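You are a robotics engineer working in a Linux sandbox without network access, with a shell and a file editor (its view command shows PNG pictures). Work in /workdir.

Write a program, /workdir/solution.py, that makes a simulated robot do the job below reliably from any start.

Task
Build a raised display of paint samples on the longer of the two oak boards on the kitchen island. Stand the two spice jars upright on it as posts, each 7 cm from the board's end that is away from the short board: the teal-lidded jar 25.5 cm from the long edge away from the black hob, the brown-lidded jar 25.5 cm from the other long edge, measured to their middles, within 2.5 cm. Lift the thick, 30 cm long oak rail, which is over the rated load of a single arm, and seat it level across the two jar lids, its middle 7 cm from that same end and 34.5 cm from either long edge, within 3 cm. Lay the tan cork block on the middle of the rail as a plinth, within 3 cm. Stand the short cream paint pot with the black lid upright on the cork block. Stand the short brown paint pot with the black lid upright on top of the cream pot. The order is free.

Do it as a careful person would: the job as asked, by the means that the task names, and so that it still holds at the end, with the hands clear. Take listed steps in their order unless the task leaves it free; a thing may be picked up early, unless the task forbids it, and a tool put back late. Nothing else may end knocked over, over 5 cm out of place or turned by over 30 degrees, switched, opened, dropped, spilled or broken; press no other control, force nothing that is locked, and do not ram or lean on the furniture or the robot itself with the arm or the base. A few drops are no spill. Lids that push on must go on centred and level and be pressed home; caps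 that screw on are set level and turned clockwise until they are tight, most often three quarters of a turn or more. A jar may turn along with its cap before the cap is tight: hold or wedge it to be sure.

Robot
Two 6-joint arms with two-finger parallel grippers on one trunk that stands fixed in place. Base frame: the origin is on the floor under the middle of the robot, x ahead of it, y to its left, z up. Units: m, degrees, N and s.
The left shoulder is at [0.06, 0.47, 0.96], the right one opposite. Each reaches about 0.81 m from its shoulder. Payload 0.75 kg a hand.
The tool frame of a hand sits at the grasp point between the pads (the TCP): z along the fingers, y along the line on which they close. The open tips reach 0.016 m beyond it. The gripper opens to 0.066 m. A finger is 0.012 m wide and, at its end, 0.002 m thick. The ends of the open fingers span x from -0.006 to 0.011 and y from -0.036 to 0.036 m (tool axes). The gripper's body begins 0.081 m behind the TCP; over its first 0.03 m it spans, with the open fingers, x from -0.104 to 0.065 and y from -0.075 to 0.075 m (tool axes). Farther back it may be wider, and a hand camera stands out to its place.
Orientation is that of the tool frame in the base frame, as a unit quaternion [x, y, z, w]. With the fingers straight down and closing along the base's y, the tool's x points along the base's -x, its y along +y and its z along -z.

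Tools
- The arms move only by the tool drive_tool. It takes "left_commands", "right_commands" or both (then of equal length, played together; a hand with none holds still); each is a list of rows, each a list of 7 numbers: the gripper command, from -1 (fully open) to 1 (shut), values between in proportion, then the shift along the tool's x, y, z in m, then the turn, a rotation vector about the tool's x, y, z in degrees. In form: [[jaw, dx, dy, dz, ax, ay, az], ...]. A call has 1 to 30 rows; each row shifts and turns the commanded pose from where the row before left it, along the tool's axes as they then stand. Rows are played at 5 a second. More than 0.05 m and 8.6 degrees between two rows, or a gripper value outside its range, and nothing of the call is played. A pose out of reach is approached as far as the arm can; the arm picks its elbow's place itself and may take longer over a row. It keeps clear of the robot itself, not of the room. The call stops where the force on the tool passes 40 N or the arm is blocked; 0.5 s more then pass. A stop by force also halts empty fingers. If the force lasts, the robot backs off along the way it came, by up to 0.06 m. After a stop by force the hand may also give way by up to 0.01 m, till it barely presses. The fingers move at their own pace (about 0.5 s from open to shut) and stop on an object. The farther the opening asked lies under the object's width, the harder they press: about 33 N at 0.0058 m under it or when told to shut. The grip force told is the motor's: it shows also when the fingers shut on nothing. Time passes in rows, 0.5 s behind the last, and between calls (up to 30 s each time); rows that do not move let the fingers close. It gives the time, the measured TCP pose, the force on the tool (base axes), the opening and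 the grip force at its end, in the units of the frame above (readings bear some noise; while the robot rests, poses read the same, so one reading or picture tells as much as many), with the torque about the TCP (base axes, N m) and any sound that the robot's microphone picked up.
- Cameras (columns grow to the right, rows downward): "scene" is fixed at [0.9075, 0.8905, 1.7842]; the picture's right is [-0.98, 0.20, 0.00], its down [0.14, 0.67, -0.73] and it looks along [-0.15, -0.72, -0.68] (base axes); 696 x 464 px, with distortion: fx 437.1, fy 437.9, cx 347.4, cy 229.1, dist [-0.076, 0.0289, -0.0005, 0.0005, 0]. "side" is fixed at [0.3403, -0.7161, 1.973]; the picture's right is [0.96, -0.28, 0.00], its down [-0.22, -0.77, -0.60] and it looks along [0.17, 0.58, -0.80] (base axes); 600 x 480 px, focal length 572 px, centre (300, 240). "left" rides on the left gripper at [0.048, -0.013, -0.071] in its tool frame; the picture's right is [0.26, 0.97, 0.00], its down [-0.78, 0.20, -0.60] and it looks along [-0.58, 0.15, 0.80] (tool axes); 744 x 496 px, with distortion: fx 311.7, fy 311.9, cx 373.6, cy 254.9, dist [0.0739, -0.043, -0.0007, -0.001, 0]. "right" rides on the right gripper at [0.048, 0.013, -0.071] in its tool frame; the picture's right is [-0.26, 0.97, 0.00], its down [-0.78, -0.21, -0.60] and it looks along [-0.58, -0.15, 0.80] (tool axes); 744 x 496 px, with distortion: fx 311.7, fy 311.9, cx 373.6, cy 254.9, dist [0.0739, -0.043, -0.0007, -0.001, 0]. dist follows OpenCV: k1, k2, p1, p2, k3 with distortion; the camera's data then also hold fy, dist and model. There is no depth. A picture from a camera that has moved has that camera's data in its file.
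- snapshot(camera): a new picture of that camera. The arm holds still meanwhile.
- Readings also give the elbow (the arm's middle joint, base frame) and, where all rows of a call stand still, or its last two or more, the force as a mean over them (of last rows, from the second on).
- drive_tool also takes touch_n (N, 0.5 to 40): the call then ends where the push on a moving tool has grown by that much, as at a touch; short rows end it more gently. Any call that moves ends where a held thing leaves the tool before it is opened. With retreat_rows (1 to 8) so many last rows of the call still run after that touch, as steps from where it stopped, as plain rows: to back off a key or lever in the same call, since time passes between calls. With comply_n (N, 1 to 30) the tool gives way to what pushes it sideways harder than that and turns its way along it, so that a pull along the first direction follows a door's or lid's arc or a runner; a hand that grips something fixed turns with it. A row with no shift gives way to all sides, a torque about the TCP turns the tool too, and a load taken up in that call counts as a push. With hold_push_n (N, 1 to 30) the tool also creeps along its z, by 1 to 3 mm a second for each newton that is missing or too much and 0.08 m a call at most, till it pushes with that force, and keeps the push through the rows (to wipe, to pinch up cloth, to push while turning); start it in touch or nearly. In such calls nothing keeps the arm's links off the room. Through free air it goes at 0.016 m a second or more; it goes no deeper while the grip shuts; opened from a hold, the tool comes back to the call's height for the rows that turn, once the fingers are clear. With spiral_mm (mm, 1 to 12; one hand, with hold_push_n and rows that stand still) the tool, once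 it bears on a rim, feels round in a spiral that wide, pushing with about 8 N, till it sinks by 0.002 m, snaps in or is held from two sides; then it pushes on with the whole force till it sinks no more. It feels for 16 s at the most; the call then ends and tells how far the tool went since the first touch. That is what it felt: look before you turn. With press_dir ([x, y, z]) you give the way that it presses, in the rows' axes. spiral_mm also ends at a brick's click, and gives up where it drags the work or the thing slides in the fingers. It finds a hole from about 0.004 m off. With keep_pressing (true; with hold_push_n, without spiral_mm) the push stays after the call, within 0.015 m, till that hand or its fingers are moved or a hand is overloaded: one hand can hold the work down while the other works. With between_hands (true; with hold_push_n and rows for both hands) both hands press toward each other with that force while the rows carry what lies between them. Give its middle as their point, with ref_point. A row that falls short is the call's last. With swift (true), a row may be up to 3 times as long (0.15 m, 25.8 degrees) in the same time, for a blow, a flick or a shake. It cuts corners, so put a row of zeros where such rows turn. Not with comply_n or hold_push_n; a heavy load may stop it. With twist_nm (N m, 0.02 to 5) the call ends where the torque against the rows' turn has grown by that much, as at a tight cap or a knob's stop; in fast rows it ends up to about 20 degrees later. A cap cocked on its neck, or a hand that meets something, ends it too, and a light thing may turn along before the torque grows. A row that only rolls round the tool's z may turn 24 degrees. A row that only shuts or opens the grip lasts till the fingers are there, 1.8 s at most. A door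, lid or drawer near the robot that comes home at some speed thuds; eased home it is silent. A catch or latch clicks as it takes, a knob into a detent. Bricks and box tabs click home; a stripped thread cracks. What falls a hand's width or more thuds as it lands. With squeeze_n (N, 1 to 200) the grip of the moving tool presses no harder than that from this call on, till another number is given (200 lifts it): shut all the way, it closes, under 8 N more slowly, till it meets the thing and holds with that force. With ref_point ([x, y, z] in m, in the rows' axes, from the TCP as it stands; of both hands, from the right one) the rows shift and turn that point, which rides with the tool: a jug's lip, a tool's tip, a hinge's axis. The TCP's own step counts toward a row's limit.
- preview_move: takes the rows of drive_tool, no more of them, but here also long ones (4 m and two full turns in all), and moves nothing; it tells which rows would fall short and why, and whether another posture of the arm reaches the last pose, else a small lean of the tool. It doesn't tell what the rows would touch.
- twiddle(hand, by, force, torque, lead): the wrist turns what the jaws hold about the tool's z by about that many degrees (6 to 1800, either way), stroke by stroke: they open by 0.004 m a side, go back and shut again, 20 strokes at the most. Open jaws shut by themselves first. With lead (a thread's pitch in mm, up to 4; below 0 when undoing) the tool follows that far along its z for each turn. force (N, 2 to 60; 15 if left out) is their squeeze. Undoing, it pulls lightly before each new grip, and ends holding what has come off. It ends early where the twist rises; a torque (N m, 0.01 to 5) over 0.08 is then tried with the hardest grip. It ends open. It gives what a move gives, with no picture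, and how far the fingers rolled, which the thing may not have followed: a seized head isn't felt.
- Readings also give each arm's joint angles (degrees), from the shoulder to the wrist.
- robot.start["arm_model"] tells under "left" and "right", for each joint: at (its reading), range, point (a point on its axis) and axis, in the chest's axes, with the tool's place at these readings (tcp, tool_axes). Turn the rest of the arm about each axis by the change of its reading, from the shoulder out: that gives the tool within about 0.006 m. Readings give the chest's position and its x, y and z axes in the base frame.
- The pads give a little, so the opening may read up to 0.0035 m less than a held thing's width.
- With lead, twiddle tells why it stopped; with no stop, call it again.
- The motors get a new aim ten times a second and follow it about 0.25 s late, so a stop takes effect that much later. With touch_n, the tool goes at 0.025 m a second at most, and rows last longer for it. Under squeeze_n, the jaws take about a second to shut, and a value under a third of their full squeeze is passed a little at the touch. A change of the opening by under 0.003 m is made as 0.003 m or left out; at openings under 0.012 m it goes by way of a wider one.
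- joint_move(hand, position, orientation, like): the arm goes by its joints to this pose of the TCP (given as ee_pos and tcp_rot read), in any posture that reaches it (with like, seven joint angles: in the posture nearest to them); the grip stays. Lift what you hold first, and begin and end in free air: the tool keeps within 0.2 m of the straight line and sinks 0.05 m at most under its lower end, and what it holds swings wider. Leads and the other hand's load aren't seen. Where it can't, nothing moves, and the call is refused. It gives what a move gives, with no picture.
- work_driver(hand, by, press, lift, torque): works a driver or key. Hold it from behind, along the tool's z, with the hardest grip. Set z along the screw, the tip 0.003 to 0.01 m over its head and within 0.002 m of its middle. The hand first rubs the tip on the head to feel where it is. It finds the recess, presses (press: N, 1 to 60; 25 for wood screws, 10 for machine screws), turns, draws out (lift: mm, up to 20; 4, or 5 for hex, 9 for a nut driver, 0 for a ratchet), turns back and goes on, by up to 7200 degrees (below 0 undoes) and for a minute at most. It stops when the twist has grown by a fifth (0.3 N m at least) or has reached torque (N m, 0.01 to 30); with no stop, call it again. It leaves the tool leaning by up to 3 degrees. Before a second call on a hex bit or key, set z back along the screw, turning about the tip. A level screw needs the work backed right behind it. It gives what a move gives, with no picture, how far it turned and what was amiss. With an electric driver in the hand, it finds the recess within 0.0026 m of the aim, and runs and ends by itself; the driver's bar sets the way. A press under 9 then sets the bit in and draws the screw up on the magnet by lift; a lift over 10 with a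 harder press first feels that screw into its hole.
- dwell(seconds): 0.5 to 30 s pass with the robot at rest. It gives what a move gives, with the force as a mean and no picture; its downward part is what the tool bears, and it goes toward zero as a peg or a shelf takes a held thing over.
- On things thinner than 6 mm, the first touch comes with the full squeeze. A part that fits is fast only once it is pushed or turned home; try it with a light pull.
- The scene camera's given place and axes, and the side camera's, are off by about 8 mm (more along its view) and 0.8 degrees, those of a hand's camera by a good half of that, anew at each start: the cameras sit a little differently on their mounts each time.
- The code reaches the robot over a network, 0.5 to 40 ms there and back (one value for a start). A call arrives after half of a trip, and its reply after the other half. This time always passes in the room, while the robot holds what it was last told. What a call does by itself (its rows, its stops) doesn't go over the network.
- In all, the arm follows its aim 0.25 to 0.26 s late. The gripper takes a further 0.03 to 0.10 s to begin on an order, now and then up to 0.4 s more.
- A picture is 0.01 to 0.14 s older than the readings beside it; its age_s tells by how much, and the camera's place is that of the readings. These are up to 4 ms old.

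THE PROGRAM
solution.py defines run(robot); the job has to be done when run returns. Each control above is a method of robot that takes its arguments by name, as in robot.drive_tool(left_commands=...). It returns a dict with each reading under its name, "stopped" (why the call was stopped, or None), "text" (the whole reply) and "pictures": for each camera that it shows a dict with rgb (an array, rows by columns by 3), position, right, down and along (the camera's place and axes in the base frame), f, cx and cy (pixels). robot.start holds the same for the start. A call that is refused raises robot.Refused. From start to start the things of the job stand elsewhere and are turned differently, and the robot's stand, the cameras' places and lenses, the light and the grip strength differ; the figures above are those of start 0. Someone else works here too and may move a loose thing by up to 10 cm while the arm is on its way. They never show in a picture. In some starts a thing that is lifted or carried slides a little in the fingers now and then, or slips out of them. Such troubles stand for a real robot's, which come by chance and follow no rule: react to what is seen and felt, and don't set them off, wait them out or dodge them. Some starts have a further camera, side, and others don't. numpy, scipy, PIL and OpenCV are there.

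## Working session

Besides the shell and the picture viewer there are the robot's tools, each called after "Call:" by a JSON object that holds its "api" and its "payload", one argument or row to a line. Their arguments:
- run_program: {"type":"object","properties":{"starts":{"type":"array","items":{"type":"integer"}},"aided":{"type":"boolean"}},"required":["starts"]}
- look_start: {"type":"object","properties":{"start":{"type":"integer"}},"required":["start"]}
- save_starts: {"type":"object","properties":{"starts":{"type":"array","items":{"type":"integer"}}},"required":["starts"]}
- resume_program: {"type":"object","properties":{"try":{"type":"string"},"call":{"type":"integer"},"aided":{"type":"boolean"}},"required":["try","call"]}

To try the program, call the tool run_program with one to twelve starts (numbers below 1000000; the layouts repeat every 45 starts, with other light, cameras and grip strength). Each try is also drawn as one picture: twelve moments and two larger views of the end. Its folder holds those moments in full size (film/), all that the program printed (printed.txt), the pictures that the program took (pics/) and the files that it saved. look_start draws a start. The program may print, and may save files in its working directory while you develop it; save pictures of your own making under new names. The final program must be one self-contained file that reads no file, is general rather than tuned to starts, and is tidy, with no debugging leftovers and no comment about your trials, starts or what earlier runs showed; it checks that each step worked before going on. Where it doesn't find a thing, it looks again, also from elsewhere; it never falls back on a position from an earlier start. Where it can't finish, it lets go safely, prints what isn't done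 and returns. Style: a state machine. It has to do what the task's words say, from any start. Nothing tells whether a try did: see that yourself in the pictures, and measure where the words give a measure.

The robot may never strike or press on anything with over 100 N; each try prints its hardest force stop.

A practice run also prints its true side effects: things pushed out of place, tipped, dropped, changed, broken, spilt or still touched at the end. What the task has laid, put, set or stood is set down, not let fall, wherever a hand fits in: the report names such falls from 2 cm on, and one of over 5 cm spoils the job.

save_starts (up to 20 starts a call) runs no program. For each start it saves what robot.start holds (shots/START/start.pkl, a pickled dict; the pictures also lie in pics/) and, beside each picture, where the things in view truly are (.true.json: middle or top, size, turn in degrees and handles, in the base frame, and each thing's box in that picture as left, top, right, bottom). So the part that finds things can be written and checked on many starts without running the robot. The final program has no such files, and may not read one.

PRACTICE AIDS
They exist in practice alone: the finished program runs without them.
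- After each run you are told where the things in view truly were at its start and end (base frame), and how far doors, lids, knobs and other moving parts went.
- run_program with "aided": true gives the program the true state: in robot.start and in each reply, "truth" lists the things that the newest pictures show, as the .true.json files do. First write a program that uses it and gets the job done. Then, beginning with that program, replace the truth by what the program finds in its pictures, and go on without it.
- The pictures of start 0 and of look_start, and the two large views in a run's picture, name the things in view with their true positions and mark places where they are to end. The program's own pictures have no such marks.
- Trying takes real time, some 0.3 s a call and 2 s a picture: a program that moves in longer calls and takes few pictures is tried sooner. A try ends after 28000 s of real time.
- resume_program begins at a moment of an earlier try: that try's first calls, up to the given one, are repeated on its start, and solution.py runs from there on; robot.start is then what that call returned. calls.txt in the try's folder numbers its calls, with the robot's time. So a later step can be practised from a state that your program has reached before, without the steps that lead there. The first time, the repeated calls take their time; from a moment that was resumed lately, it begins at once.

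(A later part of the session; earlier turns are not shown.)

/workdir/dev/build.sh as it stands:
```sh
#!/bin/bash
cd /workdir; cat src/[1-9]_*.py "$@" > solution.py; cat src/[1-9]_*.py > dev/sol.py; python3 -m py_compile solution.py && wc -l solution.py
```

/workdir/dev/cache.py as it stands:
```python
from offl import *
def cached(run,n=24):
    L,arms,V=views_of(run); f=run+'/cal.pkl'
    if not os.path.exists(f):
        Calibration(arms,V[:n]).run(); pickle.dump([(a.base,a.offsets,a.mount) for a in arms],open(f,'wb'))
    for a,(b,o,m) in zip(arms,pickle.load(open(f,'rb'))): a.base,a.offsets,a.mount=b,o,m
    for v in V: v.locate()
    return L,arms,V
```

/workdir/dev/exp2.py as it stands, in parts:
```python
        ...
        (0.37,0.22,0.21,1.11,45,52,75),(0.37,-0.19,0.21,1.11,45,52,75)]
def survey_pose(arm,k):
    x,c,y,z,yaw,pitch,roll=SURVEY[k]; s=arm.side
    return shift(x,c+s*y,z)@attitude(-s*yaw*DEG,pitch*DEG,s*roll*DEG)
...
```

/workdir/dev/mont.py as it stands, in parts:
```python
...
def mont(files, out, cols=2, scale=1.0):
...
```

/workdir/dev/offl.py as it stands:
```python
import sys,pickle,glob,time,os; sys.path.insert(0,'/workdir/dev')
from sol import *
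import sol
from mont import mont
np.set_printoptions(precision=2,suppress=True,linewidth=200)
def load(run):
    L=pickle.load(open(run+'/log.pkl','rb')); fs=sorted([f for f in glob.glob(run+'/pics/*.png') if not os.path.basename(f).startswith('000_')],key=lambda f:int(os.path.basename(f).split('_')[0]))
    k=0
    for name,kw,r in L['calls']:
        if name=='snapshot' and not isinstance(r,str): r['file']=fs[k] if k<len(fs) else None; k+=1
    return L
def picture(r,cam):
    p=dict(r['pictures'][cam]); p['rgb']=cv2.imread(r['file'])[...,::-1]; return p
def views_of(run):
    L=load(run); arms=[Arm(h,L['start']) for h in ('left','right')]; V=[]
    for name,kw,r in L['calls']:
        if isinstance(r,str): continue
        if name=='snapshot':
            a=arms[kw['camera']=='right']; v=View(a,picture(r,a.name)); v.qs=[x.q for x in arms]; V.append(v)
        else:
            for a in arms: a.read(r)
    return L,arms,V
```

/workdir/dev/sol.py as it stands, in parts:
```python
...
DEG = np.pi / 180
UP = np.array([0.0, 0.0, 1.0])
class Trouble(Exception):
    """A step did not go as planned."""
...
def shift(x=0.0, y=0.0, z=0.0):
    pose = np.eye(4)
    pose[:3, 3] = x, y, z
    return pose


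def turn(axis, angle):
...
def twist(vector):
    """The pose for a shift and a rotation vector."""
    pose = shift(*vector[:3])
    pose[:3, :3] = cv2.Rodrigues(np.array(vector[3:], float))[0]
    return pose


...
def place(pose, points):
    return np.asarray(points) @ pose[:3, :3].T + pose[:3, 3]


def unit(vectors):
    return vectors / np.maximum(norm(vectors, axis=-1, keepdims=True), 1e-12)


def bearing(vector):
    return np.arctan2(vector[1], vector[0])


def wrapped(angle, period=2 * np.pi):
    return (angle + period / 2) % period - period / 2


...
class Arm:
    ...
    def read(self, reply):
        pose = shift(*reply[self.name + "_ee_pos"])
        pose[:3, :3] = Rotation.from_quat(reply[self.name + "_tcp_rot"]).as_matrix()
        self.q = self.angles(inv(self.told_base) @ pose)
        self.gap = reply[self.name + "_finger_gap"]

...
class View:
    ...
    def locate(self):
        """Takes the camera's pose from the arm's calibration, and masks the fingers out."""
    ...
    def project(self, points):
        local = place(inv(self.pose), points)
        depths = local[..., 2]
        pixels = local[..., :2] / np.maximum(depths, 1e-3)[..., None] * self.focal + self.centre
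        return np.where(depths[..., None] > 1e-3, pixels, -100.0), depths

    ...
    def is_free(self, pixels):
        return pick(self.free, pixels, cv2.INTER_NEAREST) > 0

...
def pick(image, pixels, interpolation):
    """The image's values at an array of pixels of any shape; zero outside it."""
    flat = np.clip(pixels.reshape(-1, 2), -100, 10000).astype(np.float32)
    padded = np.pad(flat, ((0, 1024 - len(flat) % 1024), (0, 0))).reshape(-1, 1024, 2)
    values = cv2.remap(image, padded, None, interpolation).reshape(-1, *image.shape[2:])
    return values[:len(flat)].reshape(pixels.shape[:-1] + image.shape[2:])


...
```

```bash
cd /workdir; python3 - <<'E'
s=open('dev/exp2.py').read()
i=s.index('def survey_pose')
s='''SURVEY=[(0.27,0.05,0.30,1.17,10,82,0),(0.30,0.05,0.16,1.19,35,78,-25),(0.40,0.05,0.24,1.13,35,85,-75),(0.37,0.05,0.17,1.13,45,80,50),(0.36,0.05,0.28,1.15,30,70,130),(0.50,0.05,0.26,1.15,30,66,100),
        (0.46,0.05,0.38,1.13,10,85,80),(0.34,0.05,0.42,1.12,10,80,45),(0.27,0.05,0.27,1.08,30,58,0),(0.30,0.05,0.20,1.12,45,35,0),(0.36,0.05,0.24,1.14,75,35,-80),(0.47,0.05,0.24,1.16,75,25,-90),
        (0.41,0.21,0.21,1.12,55,50,-150),(0.41,-0.15,0.21,1.12,55,50,-150)]
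'''+s[i:]
open('dev/exp2.py','w').write(s)
E
bash dev/build.sh dev/exp2.py dev/tail.py
```

```text
542 solution.py
```

Call:
{"api": "run_program", "payload": {
  "starts": [1,2,5,8,31,32,37,44],
  "aided": true
}}

```text
start 1: the program ran to its end; ended at 87 s after 72 calls; force stops 0; side effects: none; picture: runs/008_start1/film.png
truly, at the start (base frame, m): spice jar middle [0.39, 0.25, 0.954], turned 180.0 degrees; long oak board top [0.884, 0.05, 0.904], turned 180.0 degrees; spice jar middle [0.39, -0.17, 0.954], turned 180.0 degrees; oak plinth rail middle [0.57, 0.04, 1.034], turned -90.0 degrees; cork sanding block middle [0.4, 0.34, 0.918], turned 180.0 degrees; cream touch-up paint pot middle [0.553, 0.335, 0.928], turned 159.0 degrees; brown touch-up paint pot middle [0.41, -0.26, 0.928], turned 180.0 degrees; lid middle [0.39, 0.25, 0.998], turned 180.0 degrees; lid middle [0.39, -0.17, 0.998], turned 180.0 degrees; white cable drum middle [0.57, 0.04, 0.959], turned 180.0 degrees
truly, at the end (base frame, m): spice jar middle [0.39, 0.25, 0.954], turned 180.0 degrees; long oak board top [0.884, 0.05, 0.904], turned 180.0 degrees; spice jar middle [0.39, -0.17, 0.954], turned 180.0 degrees; oak plinth rail middle [0.57, 0.04, 1.034], turned -90.0 degrees; cork sanding block middle [0.4, 0.34, 0.918], turned 180.0 degrees; cream touch-up paint pot middle [0.553, 0.335, 0.928], turned 159.0 degrees; brown touch-up paint pot middle [0.41, -0.26, 0.928], turned 180.0 degrees; lid middle [0.39, -0.17, 0.998], turned 180.0 degrees; lid middle [0.39, 0.25, 0.998], turned 180.0 degrees; white cable drum middle [0.57, 0.04, 0.959], turned 180.0 degrees

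start 2: the program ran to its end; ended at 88 s after 76 calls; force stops 0; side effects: none; picture: runs/008_start2/film.png
truly, at the start (base frame, m): spice jar middle [0.44, 0.25, 0.954], turned -180.0 degrees; long oak board top [0.934, 0.05, 0.904], turned -180.0 degrees; spice jar middle [0.44, -0.17, 0.954], turned -180.0 degrees; oak plinth rail middle [0.62, 0.04, 1.034], turned -90.0 degrees; cork sanding block middle [0.45, 0.34, 0.918], turned -180.0 degrees; cream touch-up paint pot middle [0.531, 0.228, 0.928], turned -20.0 degrees; brown touch-up paint pot middle [0.46, -0.26, 0.928], turned -180.0 degrees; lid middle [0.44, 0.25, 0.998], turned 180.0 degrees; lid middle [0.44, -0.17, 0.998], turned 180.0 degrees; white cable drum middle [0.62, 0.04, 0.959], turned 180.0 degrees
truly, at the end (base frame, m): spice jar middle [0.44, 0.25, 0.954], turned -180.0 degrees; long oak board top [0.934, 0.05, 0.904], turned -180.0 degrees; spice jar middle [0.44, -0.17, 0.954], turned -180.0 degrees; oak plinth rail middle [0.62, 0.04, 1.034], turned -90.0 degrees; cork sanding block middle [0.45, 0.34, 0.918], turned -180.0 degrees; cream touch-up paint pot middle [0.531, 0.228, 0.928], turned -20.0 degrees; brown touch-up paint pot middle [0.46, -0.26, 0.928], turned -180.0 degrees; lid middle [0.44, 0.25, 0.998], turned 180.0 degrees; lid middle [0.44, -0.17, 0.998], turned 180.0 degrees; white cable drum middle [0.62, 0.04, 0.959], turned 180.0 degrees

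start 5: the program ran to its end; ended at 94 s after 78 calls; force stops 0; side effects: none; picture: runs/008_start5/film.png
truly, at the start (base frame, m): spice jar middle [0.39, 0.2, 0.954], turned 180.0 degrees; long oak board top [0.884, 0.0, 0.904], turned 180.0 degrees; spice jar middle [0.39, -0.22, 0.954], turned 180.0 degrees; oak plinth rail middle [0.57, -0.01, 1.034], turned -90.0 degrees; cork sanding block middle [0.4, 0.29, 0.918], turned 180.0 degrees; cream touch-up paint pot middle [0.571, 0.235, 0.928], turned 46.0 degrees; brown touch-up paint pot middle [0.41, -0.31, 0.928], turned 180.0 degrees; lid middle [0.39, 0.2, 0.998], turned 180.0 degrees; lid middle [0.39, -0.22, 0.998], turned 180.0 degrees; white cable drum middle [0.57, -0.01, 0.959], turned 180.0 degrees
truly, at the end (base frame, m): spice jar middle [0.39, 0.2, 0.954], turned 180.0 degrees; long oak board top [0.884, 0.0, 0.904], turned 180.0 degrees; spice jar middle [0.39, -0.22, 0.954], turned 180.0 degrees; oak plinth rail middle [0.57, -0.01, 1.034], turned -90.0 degrees; cork sanding block middle [0.4, 0.29, 0.918], turned 180.0 degrees; cream touch-up paint pot middle [0.571, 0.235, 0.928], turned 46.0 degrees; brown touch-up paint pot middle [0.41, -0.31, 0.928], turned 180.0 degrees; lid middle [0.39, -0.22, 0.998], turned 180.0 degrees; lid middle [0.39, 0.2, 0.998], turned 180.0 degrees; white cable drum middle [0.57, -0.01, 0.959], turned 180.0 degrees

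start 8: the program ran to its end; ended at 92 s after 77 calls; force stops 0; side effects: none; picture: runs/008_start8/film.png
truly, at the start (base frame, m): spice jar middle [0.39, 0.25, 0.954], turned 180.0 degrees; long oak board top [0.884, 0.05, 0.904], turned 180.0 degrees; spice jar middle [0.39, -0.17, 0.954], turned 180.0 degrees; oak plinth rail middle [0.57, 0.04, 1.034], turned -90.0 degrees; cork sanding block middle [0.4, 0.34, 0.918], turned 180.0 degrees; cream touch-up paint pot middle [0.446, 0.178, 0.928], turned -84.0 degrees; brown touch-up paint pot middle [0.41, -0.26, 0.928], turned 180.0 degrees; lid middle [0.39, 0.25, 0.998], turned 180.0 degrees; lid middle [0.39, -0.17, 0.998], turned 180.0 degrees; white cable drum middle [0.57, 0.04, 0.959], turned 180.0 degrees
truly, at the end (base frame, m): spice jar middle [0.39, 0.25, 0.954], turned 180.0 degrees; long oak board top [0.884, 0.05, 0.904], turned 180.0 degrees; spice jar middle [0.39, -0.17, 0.954], turned 180.0 degrees; oak plinth rail middle [0.57, 0.04, 1.034], turned -90.0 degrees; cork sanding block middle [0.4, 0.34, 0.918], turned 180.0 degrees; cream touch-up paint pot middle [0.446, 0.178, 0.928], turned -84.0 degrees; brown touch-up paint pot middle [0.41, -0.26, 0.928], turned 180.0 degrees; lid middle [0.39, 0.25, 0.998], turned 180.0 degrees; lid middle [0.39, -0.17, 0.998], turned 180.0 degrees; white cable drum middle [0.57, 0.04, 0.959], turned 180.0 degrees

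start 31: the program ran to its end; ended at 93 s after 81 calls; force stops 0; side effects: none; picture: runs/008_start31/film.png
truly, at the start (base frame, m): spice jar middle [0.44, 0.3, 0.954], turned -180.0 degrees; long oak board top [0.934, 0.1, 0.904], turned -180.0 degrees; spice jar middle [0.44, -0.12, 0.954], turned -180.0 degrees; oak plinth rail middle [0.62, 0.09, 1.034], turned -90.0 degrees; cork sanding block middle [0.45, 0.39, 0.918], turned -180.0 degrees; cream touch-up paint pot middle [0.541, 0.222, 0.928], turned -87.0 degrees; brown touch-up paint pot middle [0.46, -0.21, 0.928], turned -180.0 degrees; lid middle [0.44, 0.3, 0.998], turned 180.0 degrees; lid middle [0.44, -0.12, 0.998], turned 180.0 degrees; white cable drum middle [0.62, 0.09, 0.959], turned 180.0 degrees
truly, at the end (base frame, m): spice jar middle [0.44, 0.3, 0.954], turned -180.0 degrees; long oak board top [0.934, 0.1, 0.904], turned -180.0 degrees; spice jar middle [0.44, -0.12, 0.954], turned -180.0 degrees; oak plinth rail middle [0.62, 0.09, 1.034], turned -90.0 degrees; cork sanding block middle [0.45, 0.39, 0.918], turned -180.0 degrees; cream touch-up paint pot middle [0.541, 0.222, 0.928], turned -87.0 degrees; brown touch-up paint pot middle [0.46, -0.21, 0.928], turned -180.0 degrees; lid middle [0.44, -0.12, 0.998], turned 180.0 degrees; lid middle [0.44, 0.3, 0.998], turned 180.0 degrees; white cable drum middle [0.62, 0.09, 0.959], turned 180.0 degrees

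start 32: the program ran to its end; ended at 89 s after 75 calls; force stops 0; side effects: none; picture: runs/008_start32/film.png
truly, at the start (base frame, m): spice jar middle [0.44, 0.2, 0.954], turned 180.0 degrees; long oak board top [0.934, 0.0, 0.904], turned 180.0 degrees; spice jar middle [0.44, -0.22, 0.954], turned 180.0 degrees; oak plinth rail middle [0.62, -0.01, 1.034], turned -90.0 degrees; cork sanding block middle [0.45, 0.29, 0.918], turned 180.0 degrees; cream touch-up paint pot middle [0.543, 0.204, 0.928], turned -61.0 degrees; brown touch-up paint pot middle [0.46, -0.31, 0.928], turned 180.0 degrees; lid middle [0.44, -0.22, 0.998], turned 180.0 degrees; lid middle [0.44, 0.2, 0.998], turned 180.0 degrees
truly, at the end (base frame, m): spice jar middle [0.44, 0.2, 0.954], turned 180.0 degrees; long oak board top [0.934, 0.0, 0.904], turned 180.0 degrees; spice jar middle [0.44, -0.22, 0.954], turned 180.0 degrees; oak plinth rail middle [0.62, -0.01, 1.034], turned -90.0 degrees; cork sanding block middle [0.45, 0.29, 0.918], turned 180.0 degrees; cream touch-up paint pot middle [0.543, 0.204, 0.928], turned -61.0 degrees; brown touch-up paint pot middle [0.46, -0.31, 0.928], turned 180.0 degrees; lid middle [0.44, -0.22, 0.998], turned 180.0 degrees; lid middle [0.44, 0.2, 0.998], turned 180.0 degrees; white cable drum middle [0.62, -0.01, 0.959], turned -180.0 degrees

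start 37: the program ran to its end; ended at 89 s after 71 calls; force stops 0; side effects: none; picture: runs/008_start37/film.png
truly, at the start (base frame, m): spice jar middle [0.39, 0.3, 0.954], turned 180.0 degrees; long oak board top [0.884, 0.1, 0.904], turned 180.0 degrees; spice jar middle [0.39, -0.12, 0.954], turned 180.0 degrees; oak plinth rail middle [0.57, 0.09, 1.034], turned -90.0 degrees; cork sanding block middle [0.4, 0.39, 0.918], turned 180.0 degrees; cream touch-up paint pot middle [0.581, 0.342, 0.928], turned -164.0 degrees; brown touch-up paint pot middle [0.41, -0.21, 0.928], turned 180.0 degrees; lid middle [0.39, 0.3, 0.998], turned 180.0 degrees; lid middle [0.39, -0.12, 0.998], turned 180.0 degrees; white cable drum middle [0.57, 0.09, 0.959], turned -180.0 degrees
truly, at the end (base frame, m): spice jar middle [0.39, 0.3, 0.954], turned 180.0 degrees; long oak board top [0.884, 0.1, 0.904], turned 180.0 degrees; spice jar middle [0.39, -0.12, 0.954], turned 180.0 degrees; oak plinth rail middle [0.57, 0.09, 1.034], turned -90.0 degrees; cork sanding block middle [0.4, 0.39, 0.918], turned 180.0 degrees; cream touch-up paint pot middle [0.581, 0.342, 0.928], turned -164.0 degrees; brown touch-up paint pot middle [0.41, -0.21, 0.928], turned 180.0 degrees; lid middle [0.39, 0.3, 0.998], turned 180.0 degrees; lid middle [0.39, -0.12, 0.998], turned 180.0 degrees; white cable drum middle [0.57, 0.09, 0.959], turned -180.0 degrees

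start 44: the program ran to its end; ended at 88 s after 72 calls; force stops 0; side effects: none; picture: runs/008_start44/film.png
truly, at the start (base frame, m): spice jar middle [0.39, 0.2, 0.954], turned 180.0 degrees; long oak board top [0.884, 0.0, 0.904], turned 180.0 degrees; spice jar middle [0.39, -0.22, 0.954], turned 180.0 degrees; oak plinth rail middle [0.57, -0.01, 1.034], turned -90.0 degrees; cork sanding block middle [0.4, 0.29, 0.918], turned 180.0 degrees; cream touch-up paint pot middle [0.514, 0.146, 0.928], turned -138.0 degrees; brown touch-up paint pot middle [0.41, -0.31, 0.928], turned 180.0 degrees; lid middle [0.39, -0.22, 0.998], turned 180.0 degrees; lid middle [0.39, 0.2, 0.998], turned 180.0 degrees
truly, at the end (base frame, m): spice jar middle [0.39, 0.2, 0.954], turned 180.0 degrees; long oak board top [0.884, 0.0, 0.904], turned 180.0 degrees; spice jar middle [0.39, -0.22, 0.954], turned 180.0 degrees; oak plinth rail middle [0.57, -0.01, 1.034], turned -90.0 degrees; cork sanding block middle [0.4, 0.29, 0.918], turned 180.0 degrees; cream touch-up paint pot middle [0.514, 0.146, 0.928], turned -138.0 degrees; brown touch-up paint pot middle [0.41, -0.31, 0.928], turned 180.0 degrees; lid middle [0.39, -0.22, 0.998], turned 180.0 degrees; lid middle [0.39, 0.2, 0.998], turned 180.0 degrees; white cable drum middle [0.57, -0.01, 0.959], turned 180.0 degrees
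```

```bash
cd /workdir; sed -i 's/def cached(run,n=24):/def cached(run):\n    n=24 if "007_" in run else 28/' dev/cache.py
cat > src/3_things.py <<'E'
# ------------------------------------------------------------------------------------------ board

BOARD_WIDTH = 0.69


def level_grid(xs, ys, z=0.0):
    return np.stack(np.broadcast_arrays(xs[:, None], ys[None], z), axis=-1)


def find_board(views):
    """The board's frame, from the corner between its near end and its edge at the hob."""
    step = 0.002
    xs, ys = np.arange(0.15, 0.9, step), np.arange(-0.65, 0.65, step)
    grid, layers = level_grid(xs, ys), []
    for view in views:
        pixels, _ = view.project(grid)
        seen = view.is_free(pixels) & (unit(view.pose[:3, 3] - grid)[..., 2] > 0.45)
        layers.append(np.ma.array(pick(view.rgb[..., 1], pixels, cv2.INTER_LINEAR), mask=~seen))
    photo = np.ma.median(np.ma.stack(layers), axis=0).astype(np.float32).filled(np.nan)
    best, middle = (0.0, None), np.array([xs.mean(), ys.mean(), 0.0])
    for yaw in np.arange(-6, 6.01, 0.15) * DEG:
        turned = place(shift(*middle) @ turn("z", yaw), grid - middle)
        cells = np.float32((turned - grid[0, 0])[..., 1::-1] / step)
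        image = cv2.remap(photo, cells, None, cv2.INTER_LINEAR, borderValue=np.nan)
        end, edge = (ndimage.uniform_filter1d(np.nan_to_num(np.gradient(image, axis=axis)), length,
                                              1 - axis, mode="constant", origin=-(length // 2))
                     for axis, length in ((0, 251), (1, 151)))
        corners = np.maximum(end, 0) * np.maximum(edge, 0)
        if corners.max() > best[0]:
            corner = turned[np.unravel_index(corners.argmax(), corners.shape)]
            best = corners.max(), shift(*corner) @ turn("z", yaw) @ shift(y=BOARD_WIDTH / 2)
    if best[0] < 150:
        raise Trouble("the board's corner was not found")
    return best[1]


E
bash dev/build.sh; cd dev; cat > t_board.py <<'E'
from cache import *
for run in sys.argv[1:]:
    t=time.process_time(); L,arms,V=cached(run); t1=time.process_time()
    b=np.array([t for t in L['start']['truth'] if t['name']=='long oak board'][0]['top'])-[.539,.01,0]
    B=find_board(V[:28]); print(run,'%.0f %.1f'%(t1-t,time.process_time()-t1),((B[:2,3]-b[:2])*1000).round(1),round(bearing(B[:,0])/DEG,2),flush=True)
E
export OMP_NUM_THREADS=1; (python3 t_board.py ../runs/008_start{1,2,5,8} ../runs/007* &  python3 t_board.py ../runs/008_start{31,32,37,44}; wait)
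```

```text
521 solution.py
../runs/008_start31 14 2.1 [ 9. -3.] 0.0
../runs/008_start1 14 2.0 [-1. -3.] 0.0
../runs/008_start32 15 1.8 [ 1. -1.] 0.0
../runs/008_start2 16 1.9 [3. 1.] 0.0
../runs/008_start37 15 1.8 [ 5. -1.] 0.0
../runs/008_start5 15 1.8 [ 3. -3.] 0.0
../runs/008_start44 14 1.8 [ 4.9 -2.1] -0.3
../runs/008_start8 13 1.8 [1. 1.] 0.0
../runs/007_start1 1 2.1 [-1. -3.] 0.0
../runs/007_start26 1 1.8 [ 3. -3.] 0.0
../runs/007_start40 1 1.7 [ 5.1 -4.3] -0.9
```

```bash
cd /workdir/dev; cat >> cache.py <<'E'
def framed(run):
    L,arms,V=cached(run); f=run+'/board.pkl'
    if not os.path.exists(f): pickle.dump(find_board(V[:28]),open(f,'wb'))
    B=pickle.load(open(f,'rb'))
    for a in arms: a.base=inv(B)@a.base
    for v in V: v.locate()
    return L,arms,V
def truth_poses(tr,b=None):
    if b is None: b=np.array([t for t in tr if t['name']=='long oak board'][0]['top'])-[.539,.01,0]
    T={'drum':shift(.225,0,0)}
    for t in tr:
        if 'middle' not in t: continue
        p=np.array(t['middle'])-b
        n={'spice jar':'teal jar' if p[1]>0 else 'brown jar','oak plinth rail':'rail','cork sanding block':'cork','cream touch-up paint pot':'cream pot','brown touch-up paint pot':'brown pot'}.get(t['name'])
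        if n: T[n]=shift(*(p-[0,0,t['size'][2]/2]))@turn('z',t.get('turn',0)*DEG)
    return T
E
python3 - <<'E'
from cache import *
L,arms,V=framed('../runs/008_start37'); print(L['start']['truth'][3]); T=truth_poses(L['start']['truth'])
ims=[]
for n,h in (('teal jar',.05),('brown jar',.05),('cream pot',.024),('brown pot',.024),('cork',.014)):
    c=T[n][:3,3]+[0,0,h]; cand=[(v.project(c)[1],v) for v in V if v.is_free(v.project(c[None])[0])[0]]
    cand.sort(key=lambda x:x[0])
    for k in range(8):
        d,v=cand[min(k,len(cand)-1)]; p=v.project(c)[0]; r=(.075 if 'pot' not in n else .045)*312/d
        M=np.array([[100/r,0,100-100/r*p[0]],[0,100/r,100-100/r*p[1]]]); ims.append(cv2.warpAffine(v.rgb[...,::-1],M,(200,200),flags=cv2.INTER_CUBIC))
mont(ims,'../view/a.png',8)
E
```

```text
{'name': 'oak plinth rail', 'centre': [0.57, 0.09, 1.034], 'size': [0.3, 0.09, 0.04], 'yaw': -90.0, 'tilt': 0, 'foot_top_z': [1.014, 1.054]}Traceback (most recent call last):
  File "<stdin>", line 5, in <module>
KeyError: 'teal jar'
```

View /workdir/view/a.png

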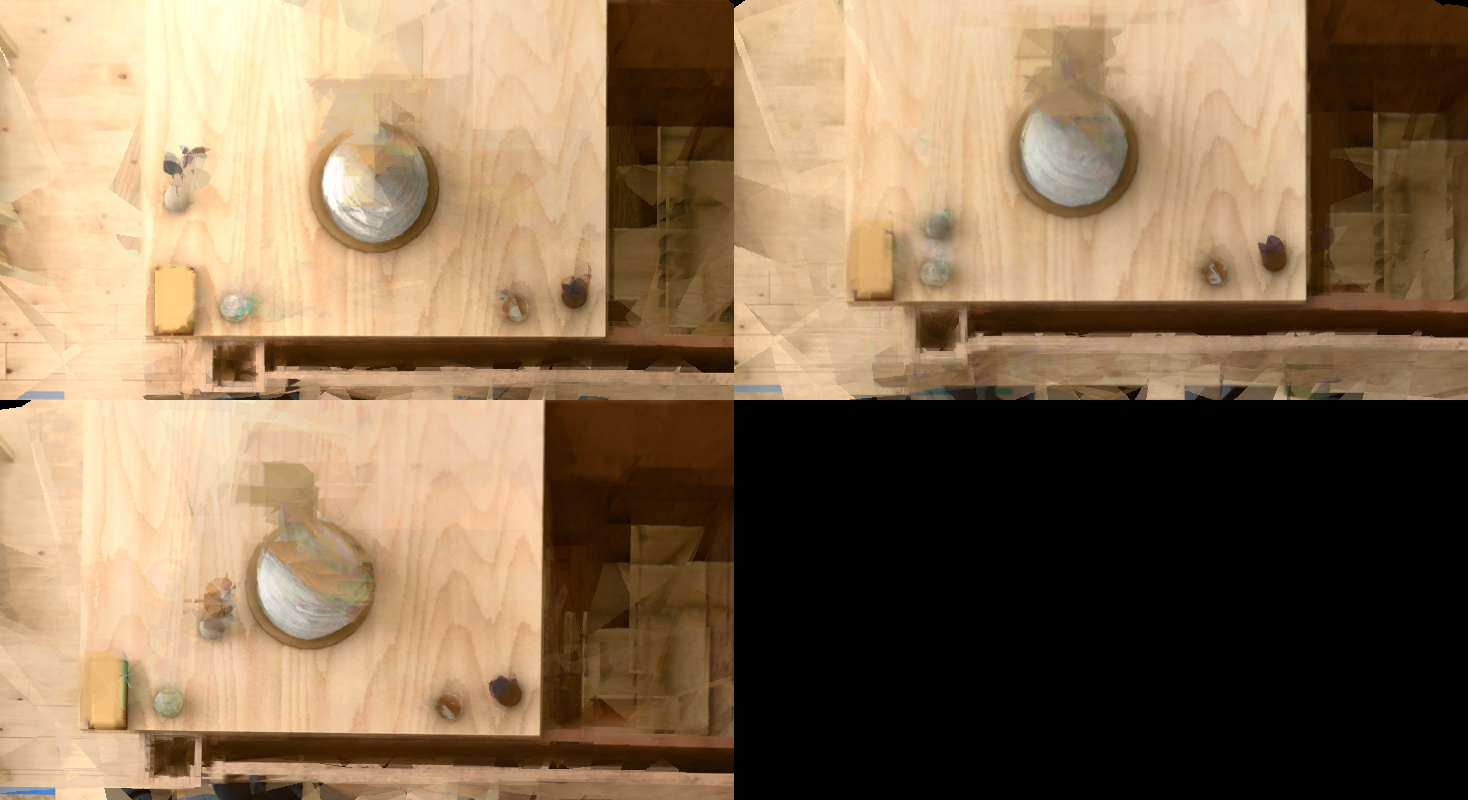

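```bash
cd /workdir/dev; sed -i "s/'middle'/'centre'/g; s/t.get('turn',0)/t.get('yaw',0)/" cache.py
cat > t_crops.py <<'E'
from cache import *
L,arms,V=framed(sys.argv[1]); T=truth_poses(L['start']['truth'])
ims=[]
for n,h in (('teal jar',.05),('brown jar',.05),('cream pot',.024),('brown pot',.024),('cork',.014)):
    c=T[n][:3,3]+[0,0,h]; cand=[(v.project(c)[1],v) for v in V if v.is_free(v.project(c[None])[0])[0]]
    cand.sort(key=lambda x:x[0])
    for k in range(8):
        d,v=cand[min(k,len(cand)-1)]; p=v.project(c)[0]; r=(.075 if 'pot' not in n else .045)*312/d
        M=np.array([[100/r,0,100-100/r*p[0]],[0,100/r,100-100/r*p[1]]]); ims.append(cv2.warpAffine(v.rgb[...,::-1],M,(200,200),flags=cv2.INTER_CUBIC))
mont(ims,'../view/a.png',8)
E
python3 t_crops.py ../runs/008_start37
```

```text
(no output)
```

View /workdir/view/a.png

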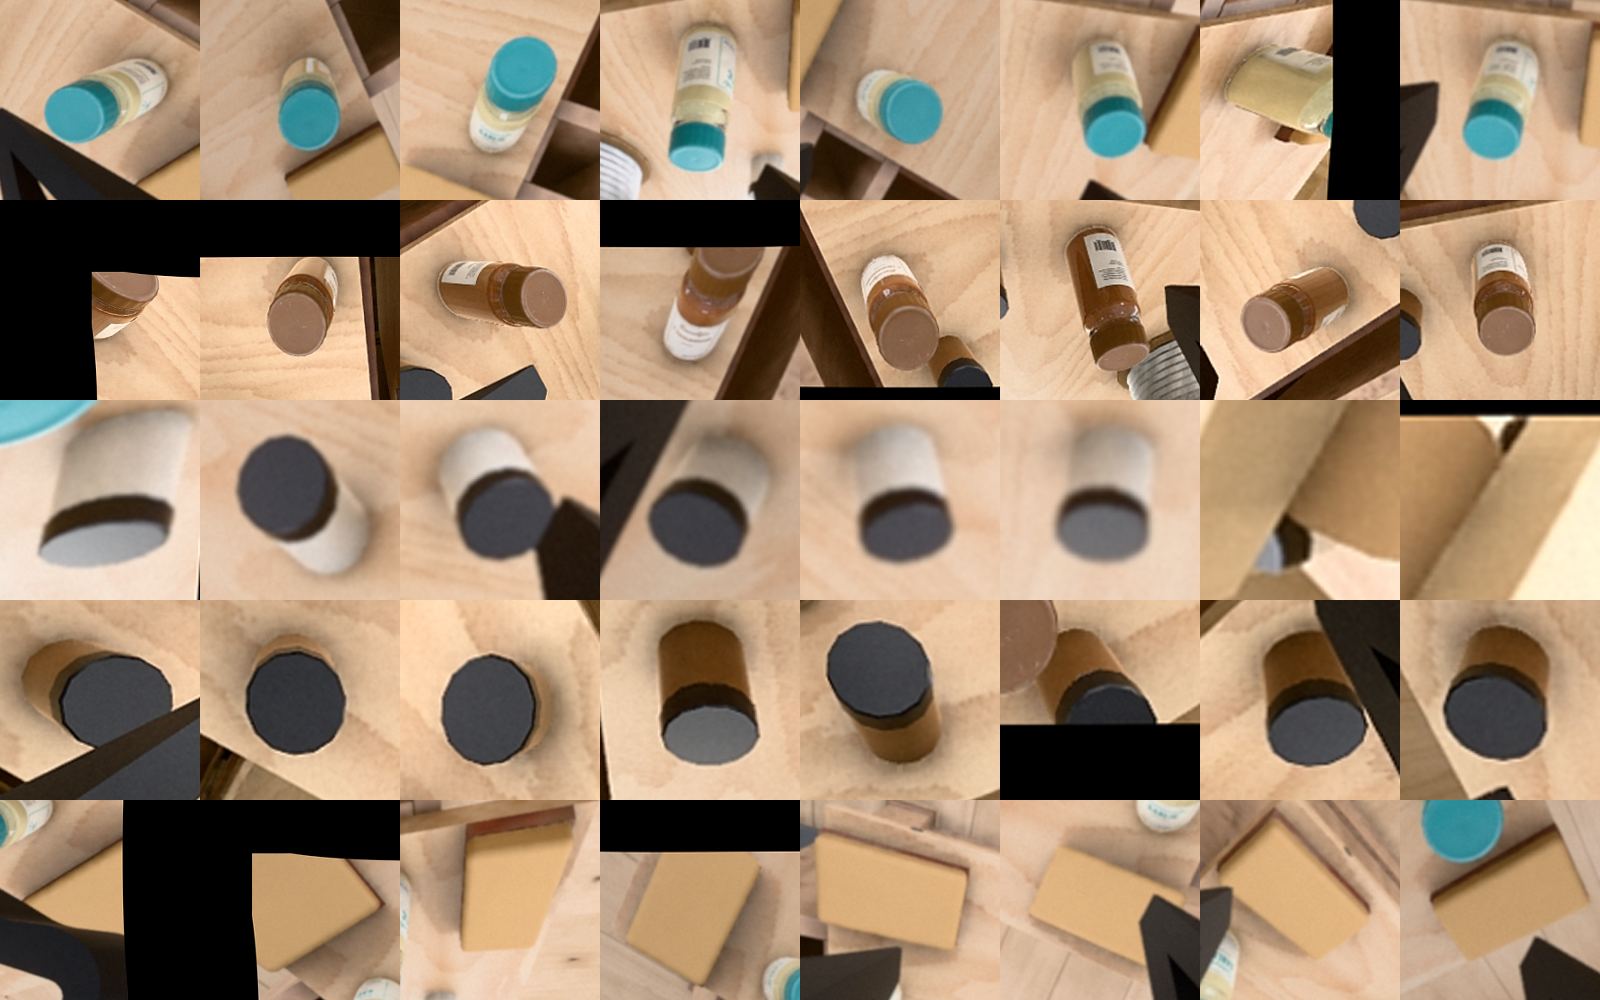

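```bash
cd /workdir
cat >> src/3_things.py <<'E'
def measure_wood(view, things, fallback):
    """The colour of the bare board in this view, taken mostly from near the camera."""
    spots = level_grid(np.arange(0.01, 0.45, 0.015), np.arange(-0.33, 0.335, 0.015)).reshape(-1, 3)
    spots = spots[in_sight(view, spots, things)]
    if len(spots) < 30:
        return fallback
    nearest = np.argsort(norm(spots - view.pose[:3, 3], axis=1))[:150]
    colours = pick(view.rgb, view.project(spots[nearest])[0], cv2.INTER_LINEAR)
    return np.maximum(np.percentile(colours, 60, axis=0), 40.0)


# ----------------------------------------------------------------------------------------- things

# The least and the greatest brightness, redness and yellowness, as logarithms against the board's.
COLOURS = {
    "any": ((-9, -9, -9), (9, 9, 9)),
    "teal": ((-9, -9, -9), (9, 9, 9)),
    "black": ((-9, -9, -9), (9, 9, 9)),
    "brown": ((-9, -9, -9), (9, 9, 9)),
    "umber": ((-9, -9, -9), (9, 9, 9)),
    "cream": ((-9, -9, -9), (9, 9, 9)),
    "white": ((-9, -9, -9), (9, 9, 9)),
    "tan": ((-9, -9, -9), (9, 9, 9)),
    "card": ((-9, -9, -9), (9, 9, 9)),
    "oak": ((-9, -9, -9), (9, 9, 9)),
}
COLOUR_AXES = np.array([[1 / 3, 1, 0], [1 / 3, -1, 1], [1 / 3, 0, -1]], np.float32)
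COLOUR_BLUR = np.array([0.15, 0.04, 0.06], np.float32)


def likeness(colours, name):
    """How well colours answer to a name, from 0 to 1."""
    low, high = np.float32(COLOURS[name])
    tones = np.log(colours + 0.1) @ COLOUR_AXES
    return np.exp(-(((tones - np.clip(tones, low, high)) / COLOUR_BLUR) ** 2).sum(axis=-1))


class Part:
    """A convex prism of one colour, with samples along its edges and on its faces."""

    def __init__(self, corners, bottom, top, colour):
        self.colour, self.bottom, self.top = colour, bottom, top
        corners = np.c_[corners, np.zeros(len(corners))]
        sides = np.roll(corners, -1, axis=0) - corners
        outward = unit(np.cross(sides, UP))
        self.planes = np.r_[np.c_[outward, -(outward * corners).sum(axis=1)],
                            [[0, 0, 1, -top], [0, 0, -1, bottom]]]
        spacing = min(norm(sides, axis=1).sum() / 32, 0.008)
        edges, faces = [], []
        for corner, side, out, before in zip(corners, sides, outward, np.roll(outward, 1, axis=0)):
            foot, head = corner + bottom * UP, corner + top * UP
            for start, run, other in ((foot, side, -UP), (head, side, UP),
                                      (foot, head - foot, before)):
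                count = max(1, round(norm(run) / spacing))
                edges += [(start + run * (k + 0.5) / count, unit(run), out, other)
                          for k in range(count)]
            faces += [((foot + head + side) / 2, out), (foot - corner / 2, -UP),
                      (head - corner / 2, UP)]
        self.edges, self.faces = np.array(edges), np.array(faces)

    def heights(self, points):
        """How far points lie outside each of the planes."""
        return points @ self.planes[:, :3].T + self.planes[:, 3]

    def hides(self, eye, points):
        near, far = self.heights(eye) + 0.0008, self.heights(points) + 0.0008
        crossing = near / np.where(near == far, 1e-9, near - far)
        enter = np.where(near > far, crossing, 0).max(axis=1)
        leave = np.where(near < far, crossing, 1).min(axis=1)
        return enter < leave


def disc(diameter, bottom, top, colour):
    angles = np.arange(32) * np.pi / 16
    return Part(np.c_[np.cos(angles), np.sin(angles)] * diameter / 2, bottom, top, colour)


def slab(length, width, bottom, top, colour):
    corners = np.array([[1, 1], [-1, 1], [-1, -1], [1, -1]]) * [length / 2, width / 2]
    return Part(corners, bottom, top, colour)


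class Thing:
    """A thing on the board. Its frame lies in the middle of its foot; its first part tells it best."""

    def __init__(self, name, *parts):
        self.name, self.parts = name, parts
        self.rim = np.concatenate([part.edges[:, 0] for part in parts])
        self.length, self.width, self.height = np.ptp(self.rim, axis=0)
        self.is_round = abs(self.length - self.width) < 0.002
        self.pose = None

    def distances(self, points):
        local = place(inv(self.pose), points)
        return np.min([part.heights(local).max(axis=-1) for part in self.parts], axis=0)

    def hides(self, eye, points):
        back = inv(self.pose)
        return np.any([part.hides(place(back, eye), place(back, points)) for part in self.parts],
                      axis=0)


def make_things():
    def jar(name, colour):
        return Thing(name, disc(0.039, 0.085, 0.103, colour), disc(0.043, 0.0, 0.078, "any"))

    def pot(name, colour):
        return Thing(name, disc(0.042, 0.038, 0.048, "black"), disc(0.040, 0.0, 0.038, colour))

    return [Thing("cable drum", disc(0.16, 0.008, 0.102, "white"), disc(0.196, 0.0, 0.008, "card"),
                  disc(0.196, 0.102, 0.11, "card")),
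            Thing("rail", slab(0.3, 0.09, 0.0, 0.04, "oak")),
            jar("teal-lidded jar", "teal"), jar("brown-lidded jar", "brown"),
            Thing("cork block", slab(0.1, 0.058, 0.0, 0.028, "tan")),
            pot("cream pot", "cream"), pot("brown pot", "umber")]


def in_sight(view, points, things):
    seen = view.is_free(view.project(points)[0])
    for thing in things:
        if thing.pose is not None and seen.any():
            seen[seen] = ~thing.hides(view.pose[:3, 3], points[seen])
    return seen


def outline(thing, part, view, things):
    """The points on a part's edges that show in a view, and the edges' outward normals there."""
    points = place(thing.pose, part.edges[:, 0])
    runs, first, second = (part.edges[:, k] @ thing.pose[:3, :3].T for k in (1, 2, 3))
    sight = unit(view.pose[:3, 3] - points)
    facing = np.array([(first * sight).sum(axis=1), (second * sight).sum(axis=1)])
    crease = (facing.min(axis=0) > 0.15) & ((first * second).sum(axis=1) < 0.5)
    shown = crease | (facing[0] * facing[1] < 0)
    shown[shown] = in_sight(view, points[shown], things)
    points, runs, outward = points[shown], runs[shown], (first + second)[shown]
    pixels = view.project(points)[0]
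    normals = unit(view.project(points + 1e-4 * runs)[0] - pixels)[:, ::-1] * [1, -1]
    sense = ((view.project(points + 1e-4 * outward)[0] - pixels) * normals).sum(axis=1)
    return points, normals * np.where(sense < 0, -1, 1)[:, None]


def face_colours(thing, part, view, things):
    points = place(thing.pose, part.faces[:, 0])
    facing = (part.faces[:, 1] @ thing.pose[:3, :3].T * unit(view.pose[:3, 3] - points)).sum(axis=1)
    points = points[facing > 0.3]
    return view.colours(view.project(points[in_sight(view, points, things)])[0])


def edge_strengths(view, pixels, normals, reach, colour):
    """How much of an edge with this colour inside there is at each pixel along the normals."""
    lines = pixels[:, None] + normals[:, None] * np.arange(-reach, reach + 1)[:, None]
    across = normals[:, None, ::-1] * [1.5, -1.5]
    colours = sum(view.colours(lines + k * across) for k in (-1, 0, 1)) / 3
    slopes = ndimage.gaussian_filter1d(colours, 1.0, axis=1, order=1)
    slopes = norm(slopes @ (COLOUR_AXES * [1, 2, 2]), axis=-1)
    peaks = (slopes / (ndimage.maximum_filter1d(slopes, 5, axis=1) + 1e-6)) ** 3
    inside = np.roll(ndimage.maximum_filter1d(likeness(colours, colour), 3, axis=1), 3, axis=1)
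    strengths = peaks * slopes ** 2 / (slopes ** 2 + 0.015 ** 2) * (0.25 + 0.75 * inside)
    return np.where(view.is_free(lines), strengths, 0.15)


def fit(thing, views, things, motions):
    """Moves a thing, by any mix of the given motions, till its outline lies on the views' edges."""
    rng = np.random.default_rng(1)
    span = (norm(motions[:, :3], axis=1) + 0.4 * max(thing.length, thing.height)
            * norm(motions[:, 3:], axis=1)).max()
    scale, coarseness = 1.0, 2 / min(3000 ** (1 / len(motions)), 16)
    while scale * span > 0.0008:
        trials = rng.uniform(-scale, scale, (min(3000, 20 ** len(motions)), len(motions)))
        trials[0] = 0
        middle, scores = place(thing.pose, thing.height / 2 * UP), -1e-3 * norm(trials, axis=1)
        for view, part in itertools.product(views, thing.parts):
            points, normals = outline(thing, part, view, things)
            if not len(points):
                continue
            pixels, depths = view.project(points)
            moved = points + 1e-3 * (motions[:, None, :3]
                                     + np.cross(motions[:, None, 3:], points - middle))
            offsets = trials @ ((view.project(moved)[0] - pixels) * normals).sum(axis=-1) * 1e3
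            reach = int(min(np.abs(offsets).max(), 80)) + 6
            strengths = edge_strengths(view, pixels, normals, reach, part.colour)
            width = int(coarseness * scale * span * view.focal[0] / depths.mean()) | 1
            strengths = ndimage.uniform_filter1d(ndimage.maximum_filter1d(strengths, width), width)
            rows = np.broadcast_to(np.arange(len(points), dtype=np.float32), offsets.shape)
            found = cv2.remap(np.float32(strengths), np.float32(offsets + reach), rows.copy(),
                              cv2.INTER_LINEAR)
            scores += found.sum(axis=1) / max(depths.mean(), 0.15)
        best = trials[scores.argmax()] @ motions
        thing.pose = shift(*middle) @ twist(best) @ shift(*-middle) @ thing.pose
        scale *= min(0.6, 2.5 * coarseness)


def evidence(thing, view, things):
    """For each part: how many edge points show and how strongly, and the same for its colour."""
    table = np.zeros((len(thing.parts), 4))
    for row, part in zip(table, thing.parts):
        points, normals = outline(thing, part, view, things)
        if len(points):
            pixels, depths = view.project(points)
            slack = int(1.5 + 0.001 * view.focal[0] / depths.mean())
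            strengths = edge_strengths(view, pixels, normals, slack + 6, part.colour)[:, 6:-6]
            matches = likeness(face_colours(thing, part, view, things), part.colour)
            row[:] = len(points), strengths.max(axis=1).sum(), len(matches), matches.sum()
    return table


def on_level(distance, angle=0.0):
    """The motions of a thing that stands on something level."""
    return np.diag([distance, distance, 0, 0, 0, angle])[[0, 1, 5] if angle else [0, 1]]


E
bash dev/build.sh; cd dev; cat >> cache.py <<'E'
SHORT=['drum','rail','teal jar','brown jar','cork','cream pot','brown pot']
def scene(run):
    L,arms,V=framed(run); T=truth_poses(L['start']['truth']); things=make_things()
    for t,n in zip(things,SHORT): t.pose=T[n]; t.true=T[n].copy()
    w={}
    for v in V: v.wood=w[v.arm]=measure_wood(v,things,w.get(v.arm,v.wood))
    return L,arms,V,things
def overlay(v,things,centre=None,r=.06,size=260):
    if centre is None: M=np.array([[1.,0,0],[0,1,0]]); im=v.rgb[...,::-1].copy()
    else:
        p,d=v.project(centre); s=size/2/(r*312/d); M=np.array([[s,0,size/2-s*p[0]],[0,s,size/2-s*p[1]]]); im=cv2.warpAffine(v.rgb[...,::-1],M,(size,size),flags=cv2.INTER_CUBIC)
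    for t in things:
        if t.pose is None: continue
        for part in t.parts:
            for p in v.project(outline(t,part,v,things)[0])[0]@M[:,:2].T+M[:,2]: cv2.circle(im,(int(p[0]*16),int(p[1]*16)),14,(0,0,255),-1,cv2.LINE_AA,4)
    return im
E
cat > t_fit.py <<'E'
from cache import *
ims=[]
for run in sys.argv[1:]:
    L,arms,V,things=scene(run)
    for t in things:
        out=[]; t0=time.process_time()
        for vs in (V[0::2],V[1::2],V):
            t.pose=t.true@shift(.004,-.005); fit(t,vs,things,on_level(.012,0 if t.is_round else 4*DEG)); out.append(((t.pose-t.true)[:2,3]*1000).round(1))
        e=sum(evidence(t,v,things) for v in V)
        print(run[-7:],t.name[:9],*out,round(wrapped(bearing(t.pose[:,0])-bearing(t.true[:,0]))/DEG,1),e[:,1]/e[:,0],'%.1f'%(time.process_time()-t0))
for t in things:
    c=place(t.pose,t.height/2*UP); vs=sorted(V,key=lambda v:-evidence(t,v,things)[:,0].sum()/max(.01,v.project(c)[1]))
    if t.name!='cable drum' or 1: ims+=[overlay(v,things,c,.02+.55*max(t.length,t.height),230) for v in vs[:7]]
mont(ims,'../view/a.png',7)
E
OMP_NUM_THREADS=1 python3 t_fit.py ../runs/008_start{1,37}
```

```text
732 solution.py
_start1 cable dru [-6.   6.7] [-5.8 -2.6] [-2.5  1.5] 0.0 [0.62 0.8  0.83] 0.9
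_start1 rail [-3.6  1.9] [-3.3  2.7] [-3.7  2.4] 0.0 [0.95] 0.8
_start1 teal-lidd [-2.5  2.3] [-2.6  5. ] [-3.   3.3] 0.0 [0.99 0.89] 0.6
_start1 brown-lid [-4.   4.9] [-3.9  2.5] [-3.9  2.5] 0.0 [0.94 0.92] 0.5
_start1 cork bloc [-3.6  3.1] [-3.3  1. ] [-3.6  2.2] 0.1 [0.95] 0.3
_start1 cream pot [-2.8  2.3] [-2.5  1.2] [-2.9  2.2] 0.0 [0.99 0.94] 0.4
_start1 brown pot [-4.6  3.6] [-4.3  2.5] [-4.3  2.5] 0.0 [0.97 0.94] 0.4
start37 cable dru [-6.4  7.4] [-6.7 -2.7] [-3.6  2.8] 0.0 [0.59 0.77 0.81] 0.9
start37 rail [-4.9  2.4] [-3.4  3.2] [-3.7  2.4] 0.0 [0.93] 0.9
start37 teal-lidd [-4.7  2.6] [-4.  5.] [-5.1  2.5] 0.0 [0.99 0.88] 0.5
start37 brown-lid [-3.7  1. ] [-4.6  1.7] [-4.3  2.4] 0.0 [0.95 0.9 ] 0.6
start37 cork bloc [-5.9  2.6] [-5.3  0.8] [-5.4  2.6] 0.3 [0.93] 0.3
start37 cream pot [-4.5  2.4] [-4.2  2. ] [-4.5  2.4] 0.0 [0.98 0.95] 0.4
start37 brown pot [-4.  5.] [-4.  2.] [-3.8  2.4] 0.0 [0.97 0.96] 0.4
```

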